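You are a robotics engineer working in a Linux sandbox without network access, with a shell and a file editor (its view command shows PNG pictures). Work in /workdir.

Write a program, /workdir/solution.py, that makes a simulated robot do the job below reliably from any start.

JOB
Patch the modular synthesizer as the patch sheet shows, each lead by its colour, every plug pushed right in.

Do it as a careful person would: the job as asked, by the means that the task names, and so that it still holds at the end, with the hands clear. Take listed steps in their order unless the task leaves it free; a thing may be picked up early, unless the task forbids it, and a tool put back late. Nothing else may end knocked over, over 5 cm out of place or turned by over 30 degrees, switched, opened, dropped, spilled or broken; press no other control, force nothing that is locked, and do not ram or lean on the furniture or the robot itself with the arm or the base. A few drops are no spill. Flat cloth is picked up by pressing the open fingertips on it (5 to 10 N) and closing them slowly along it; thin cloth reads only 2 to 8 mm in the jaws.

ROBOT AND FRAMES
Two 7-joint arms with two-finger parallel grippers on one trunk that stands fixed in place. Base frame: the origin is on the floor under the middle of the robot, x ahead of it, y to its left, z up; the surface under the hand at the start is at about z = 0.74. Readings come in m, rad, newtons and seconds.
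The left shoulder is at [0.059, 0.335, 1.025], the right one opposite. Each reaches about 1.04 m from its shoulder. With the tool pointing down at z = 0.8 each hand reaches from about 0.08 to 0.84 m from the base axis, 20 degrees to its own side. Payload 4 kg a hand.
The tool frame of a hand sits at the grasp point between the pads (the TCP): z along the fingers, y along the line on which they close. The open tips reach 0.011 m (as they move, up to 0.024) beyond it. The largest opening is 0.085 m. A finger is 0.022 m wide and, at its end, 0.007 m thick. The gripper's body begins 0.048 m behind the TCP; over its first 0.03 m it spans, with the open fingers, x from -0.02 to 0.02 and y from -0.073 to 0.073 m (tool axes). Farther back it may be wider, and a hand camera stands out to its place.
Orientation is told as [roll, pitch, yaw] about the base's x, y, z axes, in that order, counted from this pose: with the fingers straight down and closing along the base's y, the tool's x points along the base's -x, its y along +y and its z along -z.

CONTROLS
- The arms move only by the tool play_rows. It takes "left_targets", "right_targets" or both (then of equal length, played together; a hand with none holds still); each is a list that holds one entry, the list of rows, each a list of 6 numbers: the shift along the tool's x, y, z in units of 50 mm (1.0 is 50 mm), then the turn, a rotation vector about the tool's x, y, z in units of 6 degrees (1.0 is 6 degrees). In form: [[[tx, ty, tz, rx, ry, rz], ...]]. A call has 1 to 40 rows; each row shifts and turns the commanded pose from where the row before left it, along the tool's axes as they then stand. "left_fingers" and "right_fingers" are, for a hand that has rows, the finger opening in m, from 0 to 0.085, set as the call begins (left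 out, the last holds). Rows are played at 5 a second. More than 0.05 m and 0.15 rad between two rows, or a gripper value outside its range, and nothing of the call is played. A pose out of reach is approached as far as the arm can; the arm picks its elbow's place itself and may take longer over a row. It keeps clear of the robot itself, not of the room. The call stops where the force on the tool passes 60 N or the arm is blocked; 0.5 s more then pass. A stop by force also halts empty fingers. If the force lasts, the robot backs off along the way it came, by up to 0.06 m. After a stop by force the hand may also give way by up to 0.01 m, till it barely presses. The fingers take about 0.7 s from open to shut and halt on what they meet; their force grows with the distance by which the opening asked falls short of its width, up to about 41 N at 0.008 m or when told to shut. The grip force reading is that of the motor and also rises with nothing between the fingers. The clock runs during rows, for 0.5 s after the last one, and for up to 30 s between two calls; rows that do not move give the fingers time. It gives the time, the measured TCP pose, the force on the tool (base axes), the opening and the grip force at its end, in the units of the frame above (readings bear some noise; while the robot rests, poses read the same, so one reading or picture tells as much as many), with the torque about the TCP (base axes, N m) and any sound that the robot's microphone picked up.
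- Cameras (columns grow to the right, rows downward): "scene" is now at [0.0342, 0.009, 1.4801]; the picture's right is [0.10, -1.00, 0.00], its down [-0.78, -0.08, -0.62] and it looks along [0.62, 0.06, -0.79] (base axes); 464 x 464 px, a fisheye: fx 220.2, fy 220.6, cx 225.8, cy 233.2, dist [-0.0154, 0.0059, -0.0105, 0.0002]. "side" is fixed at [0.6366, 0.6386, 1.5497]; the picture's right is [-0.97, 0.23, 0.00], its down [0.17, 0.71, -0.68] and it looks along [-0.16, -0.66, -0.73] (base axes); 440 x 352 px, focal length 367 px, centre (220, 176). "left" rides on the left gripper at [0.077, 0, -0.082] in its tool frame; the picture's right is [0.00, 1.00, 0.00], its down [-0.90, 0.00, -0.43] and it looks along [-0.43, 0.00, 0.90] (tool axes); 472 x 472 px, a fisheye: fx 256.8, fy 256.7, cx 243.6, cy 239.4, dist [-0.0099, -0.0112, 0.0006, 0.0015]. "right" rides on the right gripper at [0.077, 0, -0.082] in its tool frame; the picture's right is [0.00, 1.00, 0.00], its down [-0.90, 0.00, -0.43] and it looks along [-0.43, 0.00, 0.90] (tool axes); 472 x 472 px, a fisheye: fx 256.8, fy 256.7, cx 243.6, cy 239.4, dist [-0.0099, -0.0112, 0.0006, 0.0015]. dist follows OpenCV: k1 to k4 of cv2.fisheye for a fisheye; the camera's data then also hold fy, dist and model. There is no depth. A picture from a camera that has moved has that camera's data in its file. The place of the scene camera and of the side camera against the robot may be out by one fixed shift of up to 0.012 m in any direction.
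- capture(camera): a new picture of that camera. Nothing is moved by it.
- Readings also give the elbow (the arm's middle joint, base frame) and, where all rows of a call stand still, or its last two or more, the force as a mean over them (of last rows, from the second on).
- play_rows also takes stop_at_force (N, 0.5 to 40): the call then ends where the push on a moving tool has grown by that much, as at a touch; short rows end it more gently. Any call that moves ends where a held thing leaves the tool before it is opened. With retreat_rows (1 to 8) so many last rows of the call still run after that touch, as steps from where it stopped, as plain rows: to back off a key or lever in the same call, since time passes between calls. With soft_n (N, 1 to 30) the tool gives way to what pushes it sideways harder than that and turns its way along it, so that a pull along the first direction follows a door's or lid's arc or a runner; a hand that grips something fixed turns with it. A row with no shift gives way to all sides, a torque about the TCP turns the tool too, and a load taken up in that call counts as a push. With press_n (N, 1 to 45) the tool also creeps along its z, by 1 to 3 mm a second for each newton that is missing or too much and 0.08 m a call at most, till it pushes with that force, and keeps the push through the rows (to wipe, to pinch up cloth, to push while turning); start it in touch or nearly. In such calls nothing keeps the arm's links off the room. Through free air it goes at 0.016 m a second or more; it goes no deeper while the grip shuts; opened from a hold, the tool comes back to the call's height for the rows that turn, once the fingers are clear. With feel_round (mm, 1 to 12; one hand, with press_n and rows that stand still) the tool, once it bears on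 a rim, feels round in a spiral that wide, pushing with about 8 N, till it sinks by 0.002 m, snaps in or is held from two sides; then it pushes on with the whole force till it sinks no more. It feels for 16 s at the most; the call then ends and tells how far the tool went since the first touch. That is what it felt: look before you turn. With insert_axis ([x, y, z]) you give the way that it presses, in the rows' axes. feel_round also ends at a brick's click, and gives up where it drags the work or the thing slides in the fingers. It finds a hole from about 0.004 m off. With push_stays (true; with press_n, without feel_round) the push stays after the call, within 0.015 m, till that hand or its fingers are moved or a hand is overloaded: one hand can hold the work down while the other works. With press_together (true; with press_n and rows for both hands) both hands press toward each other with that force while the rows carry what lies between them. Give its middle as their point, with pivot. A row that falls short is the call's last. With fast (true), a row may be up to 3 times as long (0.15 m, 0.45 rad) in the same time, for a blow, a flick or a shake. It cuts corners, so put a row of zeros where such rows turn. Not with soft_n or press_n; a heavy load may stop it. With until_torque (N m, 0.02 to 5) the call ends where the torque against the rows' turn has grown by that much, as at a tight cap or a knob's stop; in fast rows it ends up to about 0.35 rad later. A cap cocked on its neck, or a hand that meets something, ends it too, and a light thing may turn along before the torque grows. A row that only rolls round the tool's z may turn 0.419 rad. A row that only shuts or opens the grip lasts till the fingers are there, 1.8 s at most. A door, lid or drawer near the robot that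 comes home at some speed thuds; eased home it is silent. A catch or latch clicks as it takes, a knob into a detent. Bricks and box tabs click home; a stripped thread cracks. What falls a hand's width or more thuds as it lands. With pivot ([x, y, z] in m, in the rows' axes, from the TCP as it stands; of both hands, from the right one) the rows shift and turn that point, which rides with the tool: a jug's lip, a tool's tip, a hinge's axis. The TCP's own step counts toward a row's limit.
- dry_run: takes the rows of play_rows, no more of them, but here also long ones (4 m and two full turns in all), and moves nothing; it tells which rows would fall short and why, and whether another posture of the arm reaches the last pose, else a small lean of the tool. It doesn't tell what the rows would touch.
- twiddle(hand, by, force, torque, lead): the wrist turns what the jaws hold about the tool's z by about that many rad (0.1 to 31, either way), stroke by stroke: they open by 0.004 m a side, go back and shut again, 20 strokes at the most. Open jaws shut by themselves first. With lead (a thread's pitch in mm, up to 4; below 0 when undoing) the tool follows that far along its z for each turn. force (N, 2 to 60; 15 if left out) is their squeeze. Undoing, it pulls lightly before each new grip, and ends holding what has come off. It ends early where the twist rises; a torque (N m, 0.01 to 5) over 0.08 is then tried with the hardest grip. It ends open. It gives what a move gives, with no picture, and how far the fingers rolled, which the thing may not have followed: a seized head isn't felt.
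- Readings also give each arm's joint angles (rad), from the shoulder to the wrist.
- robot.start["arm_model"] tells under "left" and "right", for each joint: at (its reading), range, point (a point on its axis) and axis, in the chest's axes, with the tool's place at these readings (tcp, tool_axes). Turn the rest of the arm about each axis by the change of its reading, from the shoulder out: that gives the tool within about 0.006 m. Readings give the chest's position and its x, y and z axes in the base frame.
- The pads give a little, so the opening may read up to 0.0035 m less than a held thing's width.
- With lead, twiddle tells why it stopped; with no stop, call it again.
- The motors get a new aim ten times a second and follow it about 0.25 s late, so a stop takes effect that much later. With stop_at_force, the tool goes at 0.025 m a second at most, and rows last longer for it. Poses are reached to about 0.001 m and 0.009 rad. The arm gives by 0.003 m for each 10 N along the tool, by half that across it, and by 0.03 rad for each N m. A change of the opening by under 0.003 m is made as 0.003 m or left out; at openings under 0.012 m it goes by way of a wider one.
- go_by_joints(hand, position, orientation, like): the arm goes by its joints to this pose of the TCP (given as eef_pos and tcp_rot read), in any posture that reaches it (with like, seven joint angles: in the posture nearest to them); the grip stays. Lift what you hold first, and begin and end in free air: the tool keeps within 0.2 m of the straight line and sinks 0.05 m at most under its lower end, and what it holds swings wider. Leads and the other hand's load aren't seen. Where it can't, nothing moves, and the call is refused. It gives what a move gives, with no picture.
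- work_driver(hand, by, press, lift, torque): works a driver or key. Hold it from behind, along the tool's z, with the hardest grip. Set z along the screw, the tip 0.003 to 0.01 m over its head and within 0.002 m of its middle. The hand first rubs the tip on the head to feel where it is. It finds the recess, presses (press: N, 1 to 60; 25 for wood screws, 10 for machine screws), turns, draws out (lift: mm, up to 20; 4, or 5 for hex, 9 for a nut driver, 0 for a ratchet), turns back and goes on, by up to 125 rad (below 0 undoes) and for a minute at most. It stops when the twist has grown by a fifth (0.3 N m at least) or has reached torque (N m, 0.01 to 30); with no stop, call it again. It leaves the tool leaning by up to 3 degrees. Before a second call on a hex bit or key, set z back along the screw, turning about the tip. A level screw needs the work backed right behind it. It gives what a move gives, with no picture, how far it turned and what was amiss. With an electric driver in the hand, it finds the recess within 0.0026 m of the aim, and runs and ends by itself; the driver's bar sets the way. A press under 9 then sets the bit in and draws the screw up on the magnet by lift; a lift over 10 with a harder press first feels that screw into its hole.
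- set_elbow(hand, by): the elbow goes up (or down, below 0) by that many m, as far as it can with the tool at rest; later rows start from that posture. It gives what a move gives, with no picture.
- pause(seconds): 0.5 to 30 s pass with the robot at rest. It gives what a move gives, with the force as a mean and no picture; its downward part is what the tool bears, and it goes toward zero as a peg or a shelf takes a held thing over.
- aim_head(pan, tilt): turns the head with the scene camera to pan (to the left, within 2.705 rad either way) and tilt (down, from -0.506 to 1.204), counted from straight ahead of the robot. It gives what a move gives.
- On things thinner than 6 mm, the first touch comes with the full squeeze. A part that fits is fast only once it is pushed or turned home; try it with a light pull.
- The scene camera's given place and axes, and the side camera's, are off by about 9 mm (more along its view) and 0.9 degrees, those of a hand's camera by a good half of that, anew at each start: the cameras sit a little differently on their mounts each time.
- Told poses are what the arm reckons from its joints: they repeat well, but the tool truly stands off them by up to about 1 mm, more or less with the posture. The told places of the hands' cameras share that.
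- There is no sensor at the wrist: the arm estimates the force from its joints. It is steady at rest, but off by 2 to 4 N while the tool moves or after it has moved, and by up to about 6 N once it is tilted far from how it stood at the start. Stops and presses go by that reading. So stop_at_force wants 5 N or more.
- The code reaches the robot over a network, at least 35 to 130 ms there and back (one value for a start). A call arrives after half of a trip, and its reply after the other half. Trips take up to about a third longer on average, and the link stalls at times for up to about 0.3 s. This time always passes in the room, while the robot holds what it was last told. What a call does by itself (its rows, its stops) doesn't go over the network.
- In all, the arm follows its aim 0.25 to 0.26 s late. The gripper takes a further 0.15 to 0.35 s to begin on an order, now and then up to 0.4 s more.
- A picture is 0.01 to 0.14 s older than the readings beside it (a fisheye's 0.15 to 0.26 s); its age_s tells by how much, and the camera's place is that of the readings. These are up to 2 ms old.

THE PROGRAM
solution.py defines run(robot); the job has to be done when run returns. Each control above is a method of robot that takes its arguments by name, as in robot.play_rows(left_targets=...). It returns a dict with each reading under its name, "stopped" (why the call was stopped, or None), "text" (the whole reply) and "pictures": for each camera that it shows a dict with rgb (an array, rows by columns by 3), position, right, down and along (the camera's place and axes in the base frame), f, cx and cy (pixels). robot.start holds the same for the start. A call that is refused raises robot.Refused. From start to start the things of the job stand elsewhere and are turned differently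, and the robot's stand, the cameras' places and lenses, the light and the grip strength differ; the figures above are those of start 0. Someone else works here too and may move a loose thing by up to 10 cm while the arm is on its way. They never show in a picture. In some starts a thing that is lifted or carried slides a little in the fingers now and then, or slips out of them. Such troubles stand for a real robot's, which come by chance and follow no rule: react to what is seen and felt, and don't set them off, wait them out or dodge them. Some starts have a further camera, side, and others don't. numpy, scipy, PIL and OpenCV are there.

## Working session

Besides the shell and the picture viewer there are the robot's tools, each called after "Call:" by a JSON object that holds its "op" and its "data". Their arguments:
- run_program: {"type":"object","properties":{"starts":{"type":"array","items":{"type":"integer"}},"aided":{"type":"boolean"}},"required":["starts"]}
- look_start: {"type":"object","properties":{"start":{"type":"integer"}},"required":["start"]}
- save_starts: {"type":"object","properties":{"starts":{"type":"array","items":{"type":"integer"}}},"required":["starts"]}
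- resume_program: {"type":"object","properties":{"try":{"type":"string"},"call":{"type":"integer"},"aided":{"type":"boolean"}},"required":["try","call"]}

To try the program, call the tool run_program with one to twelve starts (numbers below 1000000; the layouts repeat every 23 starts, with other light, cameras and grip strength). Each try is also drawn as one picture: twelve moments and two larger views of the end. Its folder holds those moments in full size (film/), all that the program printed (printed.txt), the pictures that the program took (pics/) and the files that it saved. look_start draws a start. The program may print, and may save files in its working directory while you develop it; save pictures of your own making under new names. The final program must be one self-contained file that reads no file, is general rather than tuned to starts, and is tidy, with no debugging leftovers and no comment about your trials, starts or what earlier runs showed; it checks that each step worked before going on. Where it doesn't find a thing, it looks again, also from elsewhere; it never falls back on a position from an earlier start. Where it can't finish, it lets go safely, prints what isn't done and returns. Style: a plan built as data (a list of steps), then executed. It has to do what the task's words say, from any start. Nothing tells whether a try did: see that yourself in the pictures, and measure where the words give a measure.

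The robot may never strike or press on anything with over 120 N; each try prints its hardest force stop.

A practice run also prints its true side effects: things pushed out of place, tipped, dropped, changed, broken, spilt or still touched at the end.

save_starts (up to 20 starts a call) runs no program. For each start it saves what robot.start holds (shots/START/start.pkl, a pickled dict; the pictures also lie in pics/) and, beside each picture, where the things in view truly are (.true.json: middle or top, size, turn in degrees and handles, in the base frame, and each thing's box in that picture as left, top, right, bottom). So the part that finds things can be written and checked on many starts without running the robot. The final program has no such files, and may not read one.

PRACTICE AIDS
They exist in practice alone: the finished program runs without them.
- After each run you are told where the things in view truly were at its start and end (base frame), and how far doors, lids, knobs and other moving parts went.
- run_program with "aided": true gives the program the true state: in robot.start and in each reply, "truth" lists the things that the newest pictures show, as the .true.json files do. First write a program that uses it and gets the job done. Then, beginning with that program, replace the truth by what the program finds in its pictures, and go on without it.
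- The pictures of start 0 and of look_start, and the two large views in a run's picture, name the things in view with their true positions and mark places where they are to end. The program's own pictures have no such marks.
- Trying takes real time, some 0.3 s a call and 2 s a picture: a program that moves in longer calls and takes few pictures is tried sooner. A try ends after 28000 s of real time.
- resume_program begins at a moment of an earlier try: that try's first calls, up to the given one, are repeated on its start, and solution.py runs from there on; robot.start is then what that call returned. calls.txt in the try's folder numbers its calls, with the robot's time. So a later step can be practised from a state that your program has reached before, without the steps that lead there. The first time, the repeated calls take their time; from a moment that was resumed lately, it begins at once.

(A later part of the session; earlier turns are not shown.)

```bash
cd /workdir && ls && wc -l src/*.py && cat src/a_head.py src/b_panel.py src/c_sheet.py
```

```text
base.py
body.py
dev.py
exp1.py
geo.py
held.py
homes.pkl
homes.py
kin.py
lg.py
mk.sh
mont.py
pics
runs
shots
solution.py
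src
start0
sv.py
t1.py
t10.py
t11.py
t12.py
t13.py
t2.py
t3.py
t4.py
t5.py
t6.py
t7.py
t8.py
t9.py
up.py
v
  173 src/a_head.py
   90 src/b_panel.py
   32 src/c_sheet.py
  235 src/d_plugs.py
  212 src/e_hand.py
  158 src/f_plan.py
  398 src/g_job.py
   73 src/z_debug.py
 1371 total
"""Patch a modular synthesizer as its patch sheet shows."""
from collections import Counter
from dataclasses import dataclass
from functools import cache
from itertools import combinations, permutations, product

import cv2
import numpy as np
from scipy.optimize import least_squares
from scipy.spatial.transform import Rotation

HANDS = ("left", "right")
COLOURS = ("red", "yellow", "blue", "green", "orange", "white")

# Lengths are in m and angles in degrees.  The bench frame has its origin on the
# table under the middle jack, x into the panel, y to the left and z up.
TABLE_Z = 0.74
JACK_PITCH, JACK_Z, JACK_NUT = 0.030, 0.108, 0.0015
PANEL_FACES = "LLDDDLBBLLDDDLL"     # face behind each jack: light, dark or blue
JACKS = len(PANEL_FACES)
PANEL_HALF, PANEL_TOP, CASE_DEPTH = 0.235, 0.140, 0.08
SHEET_FOOT, SHEET_UP = np.array([0.09, 0.0, 0.15]), np.array([0.362, 0.0, 0.932])

# A plug, from the middle of its square body: the body's front, the pin's tip and the end of the tail.
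PLUG_HALF, BODY_HALF, PIN_TIP, TAIL = 0.006, 0.013, 0.028, 0.023

# The leads' colours as log ratios of red and of blue to green.
TINTS = {"red": (1.35, -0.1), "yellow": (0.2, -1.45), "blue": (-0.55, 0.6),
         "green": (-0.9, -0.68), "orange": (0.78, -1.2)}
WHITE_TINT = (0.03, -0.14)
GROUND_TINTS = ((0.28, -0.33), (-0.05, 0.1))    # the table and the dark faces

FINGER_TIP = 0.0235                 # how far the nearly shut fingers reach past the TCP
PAD_MARK = np.array([0.011, 0.0, -0.0145])     # where the camera sees the shut pads begin, in the tool frame
SHOULDER, WRIST, REACH = np.array([0.059, 0.335, 1.025]), 0.309, 0.705
REST_JOINTS = np.array([-0.52, 0.32, -0.7, 1.57, -2.89, -1.13, -0.2])
GRASP_OPENING = 0.025
GIVE = 0.0004                       # how far the arm gives for each newton that it pushes
HOVER_Z, CARRY_Z = 0.168, 0.14      # the TCP and a carried plug clear the patched leads at these heights
HANG_X, HANG_Z = 0.075, 0.39        # a plug held this high lets the other hang free, so far behind it
DETOUR_X = -0.16                    # held this far back, the hanging plug passes behind the patched leads
TAP_FORCE, PUSH_FORCE = 17, 22      # in N
# Where the pin is tried, in mm to the left and up from where the jack should be.
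TAPS = ((0, 0), (0, -3), (0, 3), (0, -6), (0, 6), (2.5, -1.5), (-2.5, -1.5), (2.5, 1.5), (-2.5, 1.5))
ATTEMPTS, ROUNDS = 8, 3             # for one step, and for the whole plan


# ---------------------------------------------------------------- geometry

def turn(axis, degrees):
    return Rotation.from_euler(axis, degrees, degrees=True).as_matrix()


FINGERS_DOWN = np.diag([-1.0, 1.0, -1.0])


def tool_axes(tilt, yaw=0.0):
    """Tool axes with the fingers leaning forward by tilt and heading along yaw."""
    return turn("z", yaw) @ turn("y", -tilt) @ FINGERS_DOWN


def heading(yaw):
    return turn("z", yaw)[:, 0]


def yaw_of(vector):
    return np.degrees(np.arctan2(vector[1], vector[0]))


def pitch_of(pose):
    return -np.degrees(np.arcsin(np.clip(pose.R[2, 0], -1, 1)))


def unit(vectors):
    return vectors / (np.linalg.norm(vectors, axis=-1, keepdims=True) + 1e-12)


def jack_y(jack):
    return ((JACKS - 1) / 2 - jack) * JACK_PITCH


def jack_place(jack):
    return np.array([0.0, jack_y(jack), JACK_Z])


@dataclass
class Pose:
    p: np.ndarray
    R: np.ndarray

    def __matmul__(self, other):
        return Pose(self.p + self.R @ other.p, self.R @ other.R)

    def __call__(self, points):
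        return np.asarray(points) @ self.R.T + self.p

    def inverse(self):
        return Pose(-self.R.T @ self.p, self.R.T)

    def shifted(self, by):
        return Pose(self.p + np.asarray(by, float), self.R)


def pose_from(values):
    """Pose from a shift and a rotation vector."""
    return Pose(np.array(values[:3], float), Rotation.from_rotvec(values[3:6]).as_matrix())


def bench_pose(x, y, z, yaw):
    return Pose(np.array([x, y, z], float), turn("z", yaw))


@dataclass
class View:
    """A picture with its lens and its camera's pose (axes: right, down, along)."""
    rgb: np.ndarray
    lens: dict
    pose: Pose

    @classmethod
    def of(cls, picture):
        u, _, vt = np.linalg.svd(np.array([picture[k] for k in ("right", "down", "along")], float).T)
        lens = {"f": np.array([picture["f"], picture.get("fy", picture["f"])]),
                "c": np.array([picture["cx"], picture["cy"]]), "dist": picture.get("dist")}
        return cls(np.asarray(picture["rgb"], np.float32), lens,
                   Pose(np.array(picture["position"], float), u @ vt))

    def placed(self, pose):
        return View(self.rgb, self.lens, pose)

    def _stretch(self, angle):
        return np.polyval([*self.lens["dist"][::-1], 1.0], angle * angle)

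    def project(self, points):
        q = (np.asarray(points) - self.pose.p) @ self.pose.R
        if self.lens["dist"] is None:
            scale = 1 / np.maximum(q[..., 2], 1e-6)
        else:
            radius = np.hypot(q[..., 0], q[..., 1]) + 1e-12
            angle = np.arctan2(radius, q[..., 2])
            scale = angle * self._stretch(np.minimum(angle, 1.3)) / radius
        return q[..., :2] * scale[..., None] * self.lens["f"] + self.lens["c"]

    def rays(self, pixels):
        xy = (np.asarray(pixels, float) - self.lens["c"]) / self.lens["f"]
        radius = np.linalg.norm(xy, axis=-1, keepdims=True) + 1e-12
        angle = np.arctan(radius)
        if self.lens["dist"] is not None:
            for _ in range(6):
                angle = radius / self._stretch(np.minimum(angle, 1.3))
        return np.concatenate([xy / radius * np.sin(angle), np.cos(angle)], -1) @ self.pose.R.T

    def at_height(self, pixels, z):
        rays = self.rays(pixels)
        return self.pose.p + rays * ((z - self.pose.p[2]) / np.minimum(rays[..., 2:], -1e-6))

    def sample(self, points, image=None):
        """The picture's values at a two-dimensional array of points."""
        pixels = self.project(points).astype(np.float32)
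        return cv2.remap(self.rgb if image is None else image, pixels[..., 0], pixels[..., 1], cv2.INTER_LINEAR)


def patch_of_points(middle, right, down, half_width, half_height, step):
    """A grid of points in a plane, laid out like a picture."""
    nu, nv = round(half_width / step), round(half_height / step)
    u, v = np.meshgrid(np.arange(-nu, nu + 1) * step, np.arange(-nv, nv + 1) * step)
    return np.asarray(middle) + u[..., None] * np.asarray(right) + v[..., None] * np.asarray(down)


def correlation(samples, pattern):
    samples, pattern = samples - samples.mean(-1, keepdims=True), pattern - pattern.mean()
    return samples @ pattern / (np.linalg.norm(samples, axis=-1) * np.linalg.norm(pattern) + 1e-6)


# ---------------------------------------------------------------- finding the panel

def find_panel(view):
    """The bench's rough pose from the panel's light, dark and blue faces, and a score up to 1."""
    red, green, blue = np.moveaxis(cv2.GaussianBlur(view.rgb, (0, 0), 0.8) + 8, -1, 0)
    blueness = np.log(blue / red)
    count, _, stats, middles = cv2.connectedComponentsWithStats(
        ((blueness > 0.45) & (blue > 35) & (blue > green)).astype(np.uint8))
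    blobs = sorted(range(1, count), key=lambda k: -stats[k, cv2.CC_STAT_AREA])[:8]
    faces = np.repeat(list(PANEL_FACES), 6)
    marks = np.array([[0, jack_y(j) + dy, z] for j in range(JACKS)
                      for dy in (-0.009, 0.009) for z in (0.025, 0.070, 0.120)])
    blue_middle = marks[faces == "B"].mean(0)

    def best_of(xs, ys, yaws, anchor):
        found = []
        for yaw in yaws:
            places = np.array([[x, y, TABLE_Z] for x in xs for y in ys]) - turn("z", yaw) @ anchor
            points = places[:, None] + marks @ turn("z", yaw).T
            score = (0.7 * correlation(view.sample(points, np.log(red)), 1.0 * (faces == "L"))
                     + 0.3 * correlation(view.sample(points, blueness), 1.0 * (faces == "B")))
            found.append((score.max(), *places[score.argmax(), :2], yaw))
        return max(found)

    best, wide, fine = (0.0, 0.7, 0.0, 0.0), np.arange(-0.04, 0.041, 0.008), np.arange(-0.016, 0.017, 0.002)
    for k in blobs:
        x, y, _ = view.at_height(middles[k], TABLE_Z + blue_middle[2])
        if 0.35 < np.hypot(x, y) < 1.2:
            best = max(best, best_of(x + wide, y + wide, np.arange(-75, 76, 3.0), blue_middle * [1, 1, 0]))
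    score, x, y, yaw = best_of(best[1] + fine, best[2] + fine, best[3] + np.arange(-4, 4.1, 0.5), np.zeros(3))
    return bench_pose(x, y, TABLE_Z, yaw), score


def spot_jacks(view, reach, least=0.85):
    """The pixel of each jack seen within reach of where the view (in the bench frame) expects it."""
    step, size = 0.0004, 20
    radius = np.hypot(*np.mgrid[-size:size + 1, -size:size + 1]) * step
    red, found = np.ascontiguousarray(view.rgb[..., 0]), {}
    for jack, face in enumerate(PANEL_FACES):
        sight = jack_place(jack) - view.pose.p
        if sight[0] < 0.45 * np.linalg.norm(sight):
            continue
        look = np.select([radius < 0.002, radius < 0.0055], [0.1, 0.6], 1.0 if face == "L" else 0.2)
        blur = max(1.5, 0.8 * np.linalg.norm(sight) / view.lens["f"][0] / step)
        half = reach + size * step
        points = patch_of_points(jack_place(jack), (0, -1, 0), (0, 0, -1), half, half, step)
        match = cv2.matchTemplate(view.sample(points, red), cv2.GaussianBlur(look.astype(np.float32), (0, 0), blur),
                                  cv2.TM_CCOEFF_NORMED)
        row, col = np.unravel_index(match.argmax(), match.shape)
        if match[row, col] > least and 0 < min(row, col) and max(row, col) < len(match) - 1:
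            down, right = ((a - c) / (2 * (a - 2 * b + c)) for a, b, c in
                           (match[row - 1:row + 2, col], match[row, col - 1:col + 2]))
            found[jack] = view.project(points[row + size, col + size] - np.array([0, right, down]) * step)
    return found


def spot_pads(view):
    """The pixel of the mark at the root of the shut pads, in a view in the tool frame."""
    step = 0.0002
    y, z = np.moveaxis(patch_of_points((0, 0.009), (1, 0), (0, -1), 0.009, 0.013, step), -1, 0)
    look = cv2.GaussianBlur(((np.abs(y) > 0.0005) & (np.abs(y) < 0.0055) & (z > 0)).astype(np.float32), (0, 0), 2)
    points = patch_of_points(PAD_MARK + [0, 0, 0.009], (0, 1, 0), (0, 0, -1), 0.019, 0.025, step)
    match = cv2.matchTemplate(view.sample(points).min(-1), look, cv2.TM_CCOEFF_NORMED)
    row, col = np.unravel_index(match.argmax(), match.shape)
    if match[row, col] < 0.75:
        return None
    return view.project(points[row + len(look) // 2, col + look.shape[1] // 2] - [0, 0, 0.009])


def calibrate(views, pads, bench, mount):
    """Fit the bench's pose and the camera's seat on its mount to the jacks in views (base frame) and the pads."""
    def unpack(x):
        return bench_pose(*x[:3] / 1000, x[3]), pose_from([*x[4:7] / 1000, *np.radians(x[7:])])

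    def misses(x, seen):
        bench, mount = unpack(x)
        return np.concatenate([view.placed(view.pose @ mount).project(bench(jack_place(jack))) - pixel
                               for view, jacks in zip(views, seen) for jack, pixel in jacks.items()]
                              + [x[4:7] / 15, x[7:] / 2] + [[(x[2] - 1000 * TABLE_Z) / 2]] * 12
                              + [(pads.placed(pads.pose @ mount).project(PAD_MARK) - mark) / 2] * 30)

    mark = spot_pads(pads)
    x = np.r_[1000 * bench.p, yaw_of(bench.R[:, 0]), 1000 * mount.p, Rotation.from_matrix(mount.R).as_rotvec(True)]
    for reach in (0.012, 0.006, 0.003):
        seen = [spot_jacks(view.placed(bench.inverse() @ view.pose @ mount), reach) for view in views]
        fit = least_squares(misses, x, args=(seen,), loss="cauchy", f_scale=reach * 150)
        x = fit.x
        bench, mount = unpack(x)
    return bench, mount, [len(jacks) for jacks in seen], np.median(np.abs(fit.fun))


# ---------------------------------------------------------------- reading the sheet

def read_sheet(view):
    """The two jacks of each colour, from the arcs of the sheet's diagram; None if they don't pair up."""
    step, down = 0.0005, -SHEET_UP
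    flat = view.sample(patch_of_points(SHEET_FOOT + 0.045 * SHEET_UP, (0, -1, 0), down, 0.29, 0.05, step))
    rows, cols = np.mgrid[-16:17, -16:17]
    dot = cv2.GaussianBlur((np.hypot(rows, cols) > 10).astype(np.float32), (0, 0), 2.5)
    match = cv2.GaussianBlur(cv2.matchTemplate(np.ascontiguousarray(flat.min(-1)), dot, cv2.TM_CCOEFF_NORMED), (0, 0), 1.5)
    best, counts = (0.0,), np.arange(JACKS) - (JACKS - 1) / 2
    middles = np.mgrid[20:len(match) - 20, 470:match.shape[1] - 470].reshape(2, -1, 1)
    for pitch in np.arange(0.028, 0.032, 0.0001) / step:
        for slope in np.arange(-1.0, 1.1, 0.25):
            rows, cols = middles + np.round([counts * slope, counts * pitch]).astype(int)[:, None]
            score = match[rows, cols].mean(1)
            best = max(best, (score.max(), *rows[score.argmax()] + 16, *cols[score.argmax()] + 16))
    if best[0] < 0.45:
        return None
    ends = {}
    for jack, (row, col) in enumerate(np.reshape(best[1:], (2, JACKS)).T.astype(int)):
        paper = np.median(flat[row - 34:row - 22, col - 28:col + 29].reshape(-1, 3), 0)
        above = flat[row - 16:row - 8, col - 2:col + 3].mean((0, 1)) / paper
        within = flat[row - 6:row - 1, col - 2:col + 3].mean() / paper.mean()
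        tint = chroma(150 * above)
        if np.linalg.norm(tint) > 0.3:
            ends.setdefault(max(TINTS, key=lambda c: unit(TINTS[c]) @ tint), []).append(jack)
        elif within > 0.55:
            ends.setdefault("white", []).append(jack)
    return ends if set(ends) == set(COLOURS) and all(len(e) == 2 for e in ends.values()) else None
```

```bash
cd /workdir && cat src/d_plugs.py src/e_hand.py
```

```text
# ---------------------------------------------------------------- finding plugs

def chroma(rgb):
    """Log ratios of red and of blue to green."""
    logs = np.log(np.asarray(rgb) + 4)
    return logs[..., [0, 2]] - logs[..., 1:2]


def ramp(values, zero, one):
    return np.clip((values - zero) / (one - zero), 0, 1).astype(np.float32)


def colour_maps(rgb):
    """For each lead, how surely each pixel has its colour (0 to 1)."""
    smooth = cv2.GaussianBlur(rgb, (0, 0), 0.6)
    tint, maps = chroma(smooth), {}
    lit = ramp(smooth.max(-1), 12, 22)
    for colour, pure in TINTS.items():
        ground = np.array([0.0, 0.05]) if colour == "blue" else np.array([0.18, -0.25])
        way, away = np.subtract(pure, ground), tint - ground
        along = away @ way / (way @ way)
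        aside = np.abs(away @ [way[1], -way[0]]) / (way @ way) / np.maximum(along, 0.01)
        wide = 0.3 if colour in ("orange", "yellow") else 0.55
        maps[colour] = ramp(along, 0.22, 0.62) * ramp(aside, wide + 0.08, wide - 0.08) * lit
    blue = smooth[..., 2]
    around = np.maximum(cv2.medianBlur(blue.astype(np.uint8), 61), cv2.morphologyEx(blue, cv2.MORPH_OPEN, np.ones((27, 27)))) + 4
    maps["white"] = (ramp(np.log((blue + 4) / around), 0.3, 0.75)
                     * ramp(np.linalg.norm(tint - WHITE_TINT, axis=-1), 0.30, 0.18))
    return maps


@dataclass
class Sight:
    """A view in the bench frame, with the leads' colours, the pixels that tell anything and the table's tint."""
    view: View
    maps: dict
    clear: np.ndarray
    table: np.ndarray

    def evidence(self, colour):
        """The colour's map, and the weight of each pixel: other leads may hide this one."""
        others = np.max([m for c, m in self.maps.items() if c != colour], 0)
        return self.maps[colour], self.clear * (1 - cv2.dilate(others, np.ones((2, 2))) * (1 - self.maps[colour]))


def corners(*spans):
    return np.array([[x, y, z] for x in spans[0] for y in spans[1] for z in spans[2]], float)


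def rod(*rings):
    """Points round a rod along x, given as (x, radius) pairs."""
    return np.array([[x, r * np.cos(a), r * np.sin(a)] for x, r in rings for a in np.arange(8) * np.pi / 4])


def bevelled(half, bevel):
    return np.vstack([corners(*[(-h, h) for h in np.array(half) - bevel * (1 - np.eye(3)[k])]) for k in range(3)])


PLUG_PARTS = (bevelled((BODY_HALF, PLUG_HALF, PLUG_HALF), 0.0013),
              rod((-BODY_HALF, 0.0037), (-TAIL, 0.0028)), rod((-TAIL, 0.0018), (-TAIL - 0.007, 0.0018)))
PIN = rod((BODY_HALF + 0.002, 0.0018), (PIN_TIP, 0.0018))


def plug_pose(place, yaw, pitch=0.0, roll=0.0):
    """A plug's frame: the middle of its body, with x along the pin; pitch is nose down."""
    return Pose(np.array(place, float), Rotation.from_euler("xyz", [roll, pitch, yaw], degrees=True).as_matrix())


def outside_plug(view, pose, pixels, parts=PLUG_PARTS):
    """How far each pixel lies outside the outline of a plug, in pixels."""
    distances = []
    for part in parts:
        points = view.project(pose(part))
        hull = points[cv2.convexHull(points.astype(np.float32), returnPoints=False)[:, 0]]
        normals = unit((np.roll(hull, -1, 0) - hull) @ [[0, -1], [1, 0]])
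        distances.append((pixels @ normals.T - (hull * normals).sum(1)).max(1))
    return np.min(distances, 0)


def fit_outline(sights, colour, pose_of, start, prior):
    """Fit a plug's outline to its colour in the sights.  Gives the values fitted and each sight's overlap."""
    x = np.array([*start, 0.0])         # the last value is how far the colour bleeds, in pixels
    for softness, margin in ((1.0, 0.007), (0.4, 0.004)):
        windows = []
        for sight in sights:
            seen, weight = sight.evidence(colour)
            outline = sight.view.project(pose_of(x)(np.vstack([*PLUG_PARTS, PIN])))
            reach = margin * sight.view.lens["f"][0] / np.linalg.norm(pose_of(x).p - sight.view.pose.p)
            low = np.clip(outline.min(0) - reach, 0, np.array(seen.shape[::-1]) - 2).astype(int)
            high = np.clip(outline.max(0) + reach, low + 1, np.array(seen.shape[::-1]) - 1).astype(int)
            pixels = np.mgrid[low[0]:high[0] + 1, low[1]:high[1] + 1].reshape(2, -1).T
            pixels = pixels[outside_plug(sight.view, pose_of(x), pixels, (*PLUG_PARTS, PIN)) < reach]
            if colour == "white":
                pixels = pixels[outside_plug(sight.view, pose_of(x), pixels, (PIN,)) > 1]
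            windows.append((sight.view, pixels, seen[pixels[:, 1], pixels[:, 0]], weight[pixels[:, 1], pixels[:, 0]]))

        def drawn(x):
            pose = pose_of(x)
            return [0.5 - 0.5 * np.tanh((outside_plug(view, pose, pixels) - x[-1]) / (2 * softness))
                    for view, pixels, _, _ in windows]

        def misses(x):
            return np.concatenate([(d - seen) * weight for d, (_, _, seen, weight) in zip(drawn(x), windows)]
                                  + [prior(x), 3 * x[-1:]])

        x = least_squares(misses, x, xtol=1e-4, ftol=1e-3, max_nfev=15, x_scale="jac").x
    overlaps = [np.minimum(d, seen) @ weight / (np.maximum(d, seen) @ weight + 1e-6) if d @ weight > 0.5 * d.sum() > 0
                else np.nan for d, (_, _, seen, weight) in zip(drawn(x), windows)]
    return x, np.array(overlaps)


# Probes for a quick comparison: along the plug, across it (both in mm), and whether its colour is due there.
PROBES = np.array([(s, t, 1) for s in (-10, -5, 0, 5, 10) for t in (-3.5, 3.5)]
                  + [(s, 0, 1.5) for s in (-16, -20, -24, -28, -32)]
                  + [(s, t, -1) for s in (-10, 0, 10) for t in (-10, 10)]
                  + [(s, t, -0.7) for s in (-24, -30) for t in (-7, 7)] + [(s, 0, -1.5) for s in (21, 25, 29)])


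def quick_scores(sights, colour, places, axes):
    """How well plugs at these places, with their pins along these axes, agree with the sights."""
    total = 0.0
    for sight in sights:
        seen, weight = sight.evidence(colour)
        across = unit(np.cross(places - sight.view.pose.p, axes))
        points = places[:, None] + (axes[:, None] * PROBES[:, :1] + across[:, None] * PROBES[:, 1:2]) / 1000
        total = total + sight.view.sample(points, cv2.GaussianBlur((seen - 0.35) * weight, (0, 0), 0.8)) @ PROBES[:, 2]
    return total / len(sights) / PROBES[:, 2].clip(0).sum()


@dataclass
class Plug:
    pose: Pose
    overlap: float          # how well its outline fits what is seen, from 0 to 1
    crowded: bool = False   # whether a cable lies right beside it


def thick_spots(sight, colour, near, radius):
    """Places on the table where the colour shows thicker than a cable."""
    points = patch_of_points([*near[:2], PLUG_HALF], (0, 1, 0), (1, 0, 0), radius, min(radius, 0.25), 0.001)
    seen, weight = (sight.view.sample(points, m) for m in sight.evidence(colour))
    fill = cv2.GaussianBlur(seen * weight, (0, 0), 4) / (cv2.GaussianBlur(weight, (0, 0), 4) + 0.1)
    spots = []
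    while len(spots) < 6 and fill.max() > 0.45:
        row, col = np.unravel_index(fill.argmax(), fill.shape)
        spots.append(points[row, col])
        cv2.circle(fill, (int(col), int(row)), 16, 0, -1)
    return spots


def fit_plug(sights, colour, spot):
    """The plug that the first sight shows over this spot of the table; one sight alone takes it to lie flat."""
    eye, stereo = sights[0].view.pose.p, len(sights) > 1
    heights = np.arange(PLUG_HALF, 0.11, 0.004) if stereo else [PLUG_HALF]
    pitches = (0, -20, 20, -40, 40, 60, 80) if stereo else (0,)
    guesses = np.array([[*(spot + (eye - spot) * (z - spot[2]) / (eye[2] - spot[2])), yaw, pitch]
                        for z in heights for pitch in pitches for yaw in range(-180, 180, 12)
                        if z >= PLUG_HALF + 0.02 * abs(np.sin(np.radians(pitch))) - 0.005])
    axes = Rotation.from_euler("zy", guesses[:, 3:5] * [-1, -1], degrees=True).as_matrix()[:, 0]
    scores = quick_scores(sights, colour, guesses[:, :3], axes) - 0.3 * guesses[:, 2]
    first = scores.argmax()
    second = np.where(axes @ axes[first] < 0, scores, -1).argmax()

    def pose_of(x):
        return plug_pose(x[:3] / 1000, *x[3:6])

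    def prior(x):
        off = np.array([(x[2] - 1000 * PLUG_HALF) / 1.0, x[4] / 3, x[5] / 6])
        return np.sign(off) * np.sqrt(np.log1p(off * off)) if stereo else 10 * off

    found = []
    for k in (first, second):
        if scores[k] > scores[first] - 0.15:
            x, overlaps = fit_outline(sights, colour, pose_of, [*1000 * guesses[k, :3], *guesses[k, 3:], 0], prior)
            found.append(Plug(pose_of(x), np.nan_to_num(overlaps, nan=0.6).min() if np.isfinite(overlaps[0]) else 0.0))
    return max(found, key=lambda plug: plug.overlap)


def distinct(plugs, apart):
    """The plugs that fit well enough, the best first, without those seen twice."""
    kept = []
    for plug in sorted(plugs, key=lambda plug: -plug.overlap):
        if plug.overlap > 0.58 and all(np.linalg.norm(plug.pose.p - other.pose.p) > apart for other in kept):
            kept.append(plug)
    return kept


def lies_on_table(sight, spot):
    """Whether the table, and not its edge or something else, shows round a spot."""
    ring = spot * [1, 1, 0] + np.array([[radius * heading(yaw) for yaw in range(0, 360, 10)] for radius in (0.024, 0.032)])
    table = np.linalg.norm(chroma(sight.view.sample(ring)) - sight.table, axis=-1) < 0.16
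    counted = sight.view.sample(ring, sight.clear * (np.max(list(sight.maps.values()), 0) < 0.3)) > 0.9
    return table[counted].sum() >= 0.7 * counted.sum()


def find_plugs(sights, colour, near=(-0.15, 0.0), radius=0.5):
    """The plugs of a colour round a place on the table, the best seen first."""
    plugs = []
    for first, sight in enumerate(sights):
        for spot in thick_spots(sight, colour, near, radius):
            if (colour != "white" or lies_on_table(sight, spot)) and all(
                    np.linalg.norm(sight.view.at_height(sight.view.project(plug.pose.p), PLUG_HALF) - spot) > 0.02
                    for plug in plugs if plug.overlap > 0.75):
                plugs.append(fit_plug(sights[first:] + sights[:first], colour, spot))
    return distinct(plugs, 0.011)


def settled(plug, sights):
    """The plug as it is to be gripped: on the table, and flat, if it is nearly so; with a note of cables beside it."""
    (x, y, z), yaw, pitch = plug.pose.p, yaw_of(plug.pose.R[:, 0]), pitch_of(plug.pose)
    pitch = 0.0 if z < 0.013 and -16 < pitch < 5 else pitch + 2
    resting = -(np.vstack([*PLUG_PARTS[:2], PIN]) @ turn("y", pitch)[2]).min()
    zone = patch_of_points((-0.003, 0, 0), (0, 1, 0), (1, 0, 0), 0.021, 0.01, 0.001)
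    zone = plug_pose([x, y, 0.002], yaw)(zone[:, np.abs(zone[0, :, 1]) > 0.0115])
    seen = np.min([sight.view.sample(zone, np.max(list(sight.maps.values()), 0)) for sight in sights], 0)
    return Plug(plug_pose([x, y, resting if z < resting + 0.007 else z - 0.002], yaw, pitch), plug.overlap, (seen > 0.5).sum() > 8)


def crossings(sight):
    """The pairs of leads (upper, lower) of which the first is seen to lie across the second."""
    points = patch_of_points((-0.14, 0, 0.003), (0, 1, 0), (1, 0, 0), 0.42, 0.17, 0.001)
    seen = {colour: sight.view.sample(points, seen * sight.clear) for colour, seen in sight.maps.items()}
    return []


# Rows of points across a plug, where its colour shows when it is held and when it is seated.
HELD_SPOTS = np.array([[(x, y, 0.002) for y in (-0.001, 0, 0.001)] for x in np.linspace(-0.028, -0.014, 8)])
SEATED_SPOTS = np.array([[(x, y, 0.002) for y in (-0.0015, 0, 0.0015)] for x in np.linspace(-0.028, 0.004, 16)])


def share_of(view, colour, rows):
    """The share of the rows of points in which a view shows a colour."""
    rgb, tints = view.sample(rows), np.array([*TINTS.values(), WHITE_TINT, *GROUND_TINTS])
    nearest = np.linalg.norm(chroma(rgb)[..., None, :] - tints, axis=-1).argmin(-1)
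    return (nearest == COLOURS.index(colour)).any(1).mean()

# ---------------------------------------------------------------- the hand's shape and what it must not touch

def hand_boxes(opening):
    """Boxes round the gripper and the wrist in the tool frame, as spans along x, y and z."""
    w, tip = opening / 2, FINGER_TIP - 0.0125 * (opening / 0.085) ** 2.5
    side = [((-0.011, 0.011), (w, w + 0.0075), (tip - 0.04, tip)),
            ((-0.011, 0.011), (w, w + 0.014), (tip - 0.04, tip - 0.005)),
            ((-0.02, 0.02), (w, w + 0.024), (tip - 0.05, tip - 0.036)),
            ((-0.02, 0.02), (0.0, 0.046 + 0.6 * w), (-0.05, tip - 0.048))]
    return np.array(side + [(x, (-y[1], -y[0]), z) for x, y, z in side] + [
        ((-0.022, 0.022), (-0.07, 0.07), (-0.1, -0.045)), ((-0.042, 0.042), (-0.042, 0.042), (-0.35, -0.08)),
        ((-0.06, 0.0), (-0.03, 0.03), (-0.127, -0.081)), ((0.04, 0.102), (-0.025, 0.025), (-0.122, -0.078)),
        ((0.0, 0.082), (-0.062, 0.062), (-0.192, -0.138))])


def fill_outline(mask, view, points, margin=2):
    hull = cv2.convexHull(np.round(view.project(points)).astype(np.int32))
    cv2.fillConvexPoly(mask, hull, 0)
    cv2.polylines(mask, [hull], True, 0, 2 * margin + 1)


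def sight_of(view, tool, opening, jacks):
    """A hand camera's sight of the table.  The fingers, the case, the plugs in the jacks and the lens's rim tell nothing."""
    rows, cols = np.indices(view.rgb.shape[:2])
    pixels = np.stack([cols, rows], -1)
    x, y, _ = np.moveaxis(view.at_height(pixels, PLUG_HALF), -1, 0)
    clear = (((x < 0) | (np.abs(y) > PANEL_HALF + 0.03)) & (x < 0.12) & (x > -0.42)
             & (np.linalg.norm((pixels - view.lens["c"]) / view.lens["f"], axis=-1) < 1.0)).astype(np.float32)
    for side in (-PANEL_HALF, PANEL_HALF):
        fill_outline(clear, view, corners((0, CASE_DEPTH), (0.8 * side, side), (0, PANEL_TOP)))
    for box in hand_boxes(opening)[:9]:
        fill_outline(clear, view, tool(corners(*box)))
    for jack in jacks:
        fill_outline(clear, view, seated_points([jack]))
    table = view.rgb[(clear > 0) & (x > -0.25) & (np.abs(y) < 0.33)]
    return Sight(view, colour_maps(view.rgb), clear, np.median(chroma(table), 0) if len(table) else GROUND_TINTS[0])


def grid(*spans, step=0.01):
    return corners(*[np.linspace(low, high, 1 + int(np.ceil((high - low) / step))) for low, high in spans])


CASE_POINTS = np.vstack([
    grid((0, 0), (-PANEL_HALF, PANEL_HALF), (0, PANEL_TOP)),
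    grid((-0.012, -0.012), (-0.22, 0.22), (0.018, 0.062)),                          # the knobs
    grid((0, CASE_DEPTH), (-PANEL_HALF, PANEL_HALF), (PANEL_TOP, PANEL_TOP)),
    *[grid((0, CASE_DEPTH), (side, side), (0, PANEL_TOP)) for side in (-PANEL_HALF, PANEL_HALF)],
    patch_of_points(SHEET_FOOT + 0.145 * SHEET_UP - [0.01, 0, 0], (0, 1, 0), SHEET_UP, 0.25, 0.15, 0.02).reshape(-1, 3)])


def seated_points(jacks):
    """Points on the skin of the plugs that sit in these jacks."""
    skin = corners((-0.002, -0.014, -0.026, -0.037), (-PLUG_HALF, PLUG_HALF), (-PLUG_HALF, PLUG_HALF))
    return np.vstack([np.zeros((0, 3))] + [jack_place(jack) + skin for jack in jacks])


def clearance(tool, opening, points):
    """The least distance between the hand and any of the points."""
    local = tool.inverse()(points)
    local = local[(np.abs(local[:, :2]).max(1) < 0.15) & (local[:, 2] < 0.07)][:, None]
    boxes = hand_boxes(opening)
    gaps = np.maximum(np.maximum(boxes[..., 0] - local, local - boxes[..., 1]), 0)
    return np.linalg.norm(gaps, axis=-1).min(initial=0.04)


def lowest(tool, opening):
    """The height of the hand's lowest corner."""
    return tool.p[2] + (hand_boxes(opening) * tool.R[2][:, None]).min(-1).sum(-1).min()


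# ---------------------------------------------------------------- driving an arm

class Trouble(Exception):
    """A step did not work out."""


class Hand:
    """One arm with its camera.  Poses are in the bench frame as this arm reckons it."""

    def __init__(self, rig, name, bench):
        self.rig, self.name, self.bench = rig, name, bench
        self.side = 1 if name == "left" else -1
        self.mount = pose_from(np.zeros(6))

    def reading(self, what):
        return self.rig.last[f"{self.name}_{what}"]

    @property
    def opening(self):
        return self.reading("gripper_width")

    @property
    def holds_plug(self):
        """Whether the jaws are as wide as a plug, across its faces or its edges."""
        return 0.0105 < self.opening < 0.0176

    @property
    def pose(self):
        axes = Rotation.from_euler("xyz", self.reading("tcp_rot")).as_matrix() @ FINGERS_DOWN
        return self.bench.inverse() @ Pose(np.array(self.reading("eef_pos"), float), axes)

    @property
    def shoulder(self):
        return self.bench.inverse()(SHOULDER * [1, self.side, 1])

    def strain(self, pose):
        """How far the wrist would be too far from the shoulder (above 0) or too near it (below 0)."""
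        x, y, rise = pose([0, 0, -WRIST]) - self.shoulder
        out = np.hypot(x, y)
        return out - np.clip(out, 0.25 + 0.17 * max(rise, 0), np.sqrt(max(REACH ** 2 - rise ** 2, 0)))

    def reaches(self, *poses):
        return not any(self.strain(pose) for pose in poses)

    def within_reach(self, pose):
        """The pose, shifted toward or away from the shoulder as far as need be."""
        return pose.shifted(-self.strain(pose) * unit((pose([0, 0, -WRIST]) - self.shoulder) * [1, 1, 0]))

    def go(self, *path, step=0.04, still=1, fingers=None, **options):
        """Move along straight lines through the poses, by step a row.  Gives the reply."""
        rows, at = [], self.pose
        for goal in path:
            spin = Rotation.from_matrix(at.R.T @ goal.R).as_rotvec()
            count = int(np.ceil(max(np.linalg.norm(goal.p - at.p) / step, np.linalg.norm(spin) / 0.13, 1)))
            for k in range(count):
                axes = at.R @ Rotation.from_rotvec(spin * k / count).as_matrix()
                rows.append([*(goal.p - at.p) @ axes / count / 0.05, *np.degrees(spin) / count / 6])
            at = goal
        rows = np.array(rows + [[0] * 6] * still, float).tolist()
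        if fingers is not None:
            options[f"{self.name}_fingers"] = fingers
        for first in range(0, len(rows), 40):
            reply = self.rig.call("play_rows", **{f"{self.name}_targets": [rows[first:first + 40]]}, **options)
            if reply["stopped"]:
                break
        return reply

    def travel(self, *path, **options):
        """Move through free air and make sure of arriving."""
        stopped = self.go(*path, **options)["stopped"]
        if not stopped and np.linalg.norm(self.pose.p - path[-1].p) > 0.005:
            stopped = self.go(path[-1], step=0.01)["stopped"]
        if stopped or np.linalg.norm(self.pose.p - path[-1].p) > 0.01:
            raise Trouble(f"the {self.name} hand did not get where it was sent: {stopped or 'out of reach'}")

    def settle(self, goal):
        """Take out what is left of the last move's error."""
        for _ in range(2):
            miss = goal.inverse() @ self.pose
            if np.linalg.norm(miss.p) < 0.0006 and Rotation.from_matrix(miss.R).magnitude() < 0.008:
                break
            self.go(goal)

    def grip(self, opening):
        self.go(fingers=opening, still=4)

    def capture(self):
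        return View.of(self.rig.call("capture", camera=self.name)["pictures"][self.name])

    def in_bench(self, view):
        return view.placed(self.bench.inverse() @ view.pose @ self.mount)

    def look(self, jacks=()):
        view = self.in_bench(self.capture())
        return sight_of(view, self.pose, self.opening, jacks)

    @property
    def cramped(self):
        """Whether the arm has drifted far from its resting posture."""
        angles = self.reading("joint angles")
        return abs(angles[2] - REST_JOINTS[2]) > 1.1 or abs(angles[4]) > 3.0

    def rest(self, by_joints=False):
        """Go aside, clear of the work.  By joints, the arm also takes the posture that lets it head to either side."""
        for swing in (25, 0, 50, -25):
            place = SHOULDER * [1, self.side, 1] + 0.47 * heading(swing * self.side) + [0, 0, 0.025]
            pose = self.bench.inverse() @ Pose(place, tool_axes(12, swing * self.side))
            if np.linalg.norm(CASE_POINTS - pose.p, axis=1).min() < 0.25:
                continue
            if not by_joints:
                return self.travel(pose, still=0)
            try:
                return self.rig.call("go_by_joints", hand=self.name, position=place.tolist(),
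                                     orientation=np.radians([0, -12, swing * self.side]).tolist(),
                                     like=(REST_JOINTS - np.radians(swing) * np.eye(7)[0]).tolist())
            except Trouble as trouble:
                print(trouble)
        raise Trouble(f"the {self.name} arm finds no way to its resting place")


class Rig:
    """The robot with its latest readings."""

    def __init__(self, robot):
        self.robot, self.last, self.sounds = robot, dict(robot.start), []

    def call(self, control, **arguments):
        try:
            reply = getattr(self.robot, control)(**arguments)
        except self.robot.Refused as refusal:
            raise Trouble(f"{control} was refused: {refusal}") from refusal
        self.last.update(reply)
        self.sounds.append(str(reply.get("heard")))
        return reply

    def heard(self, sound):
        return any(sound in heard for heard in self.sounds)

    def forget(self, sound):
        self.sounds = [heard.replace(sound, "") for heard in self.sounds]
```

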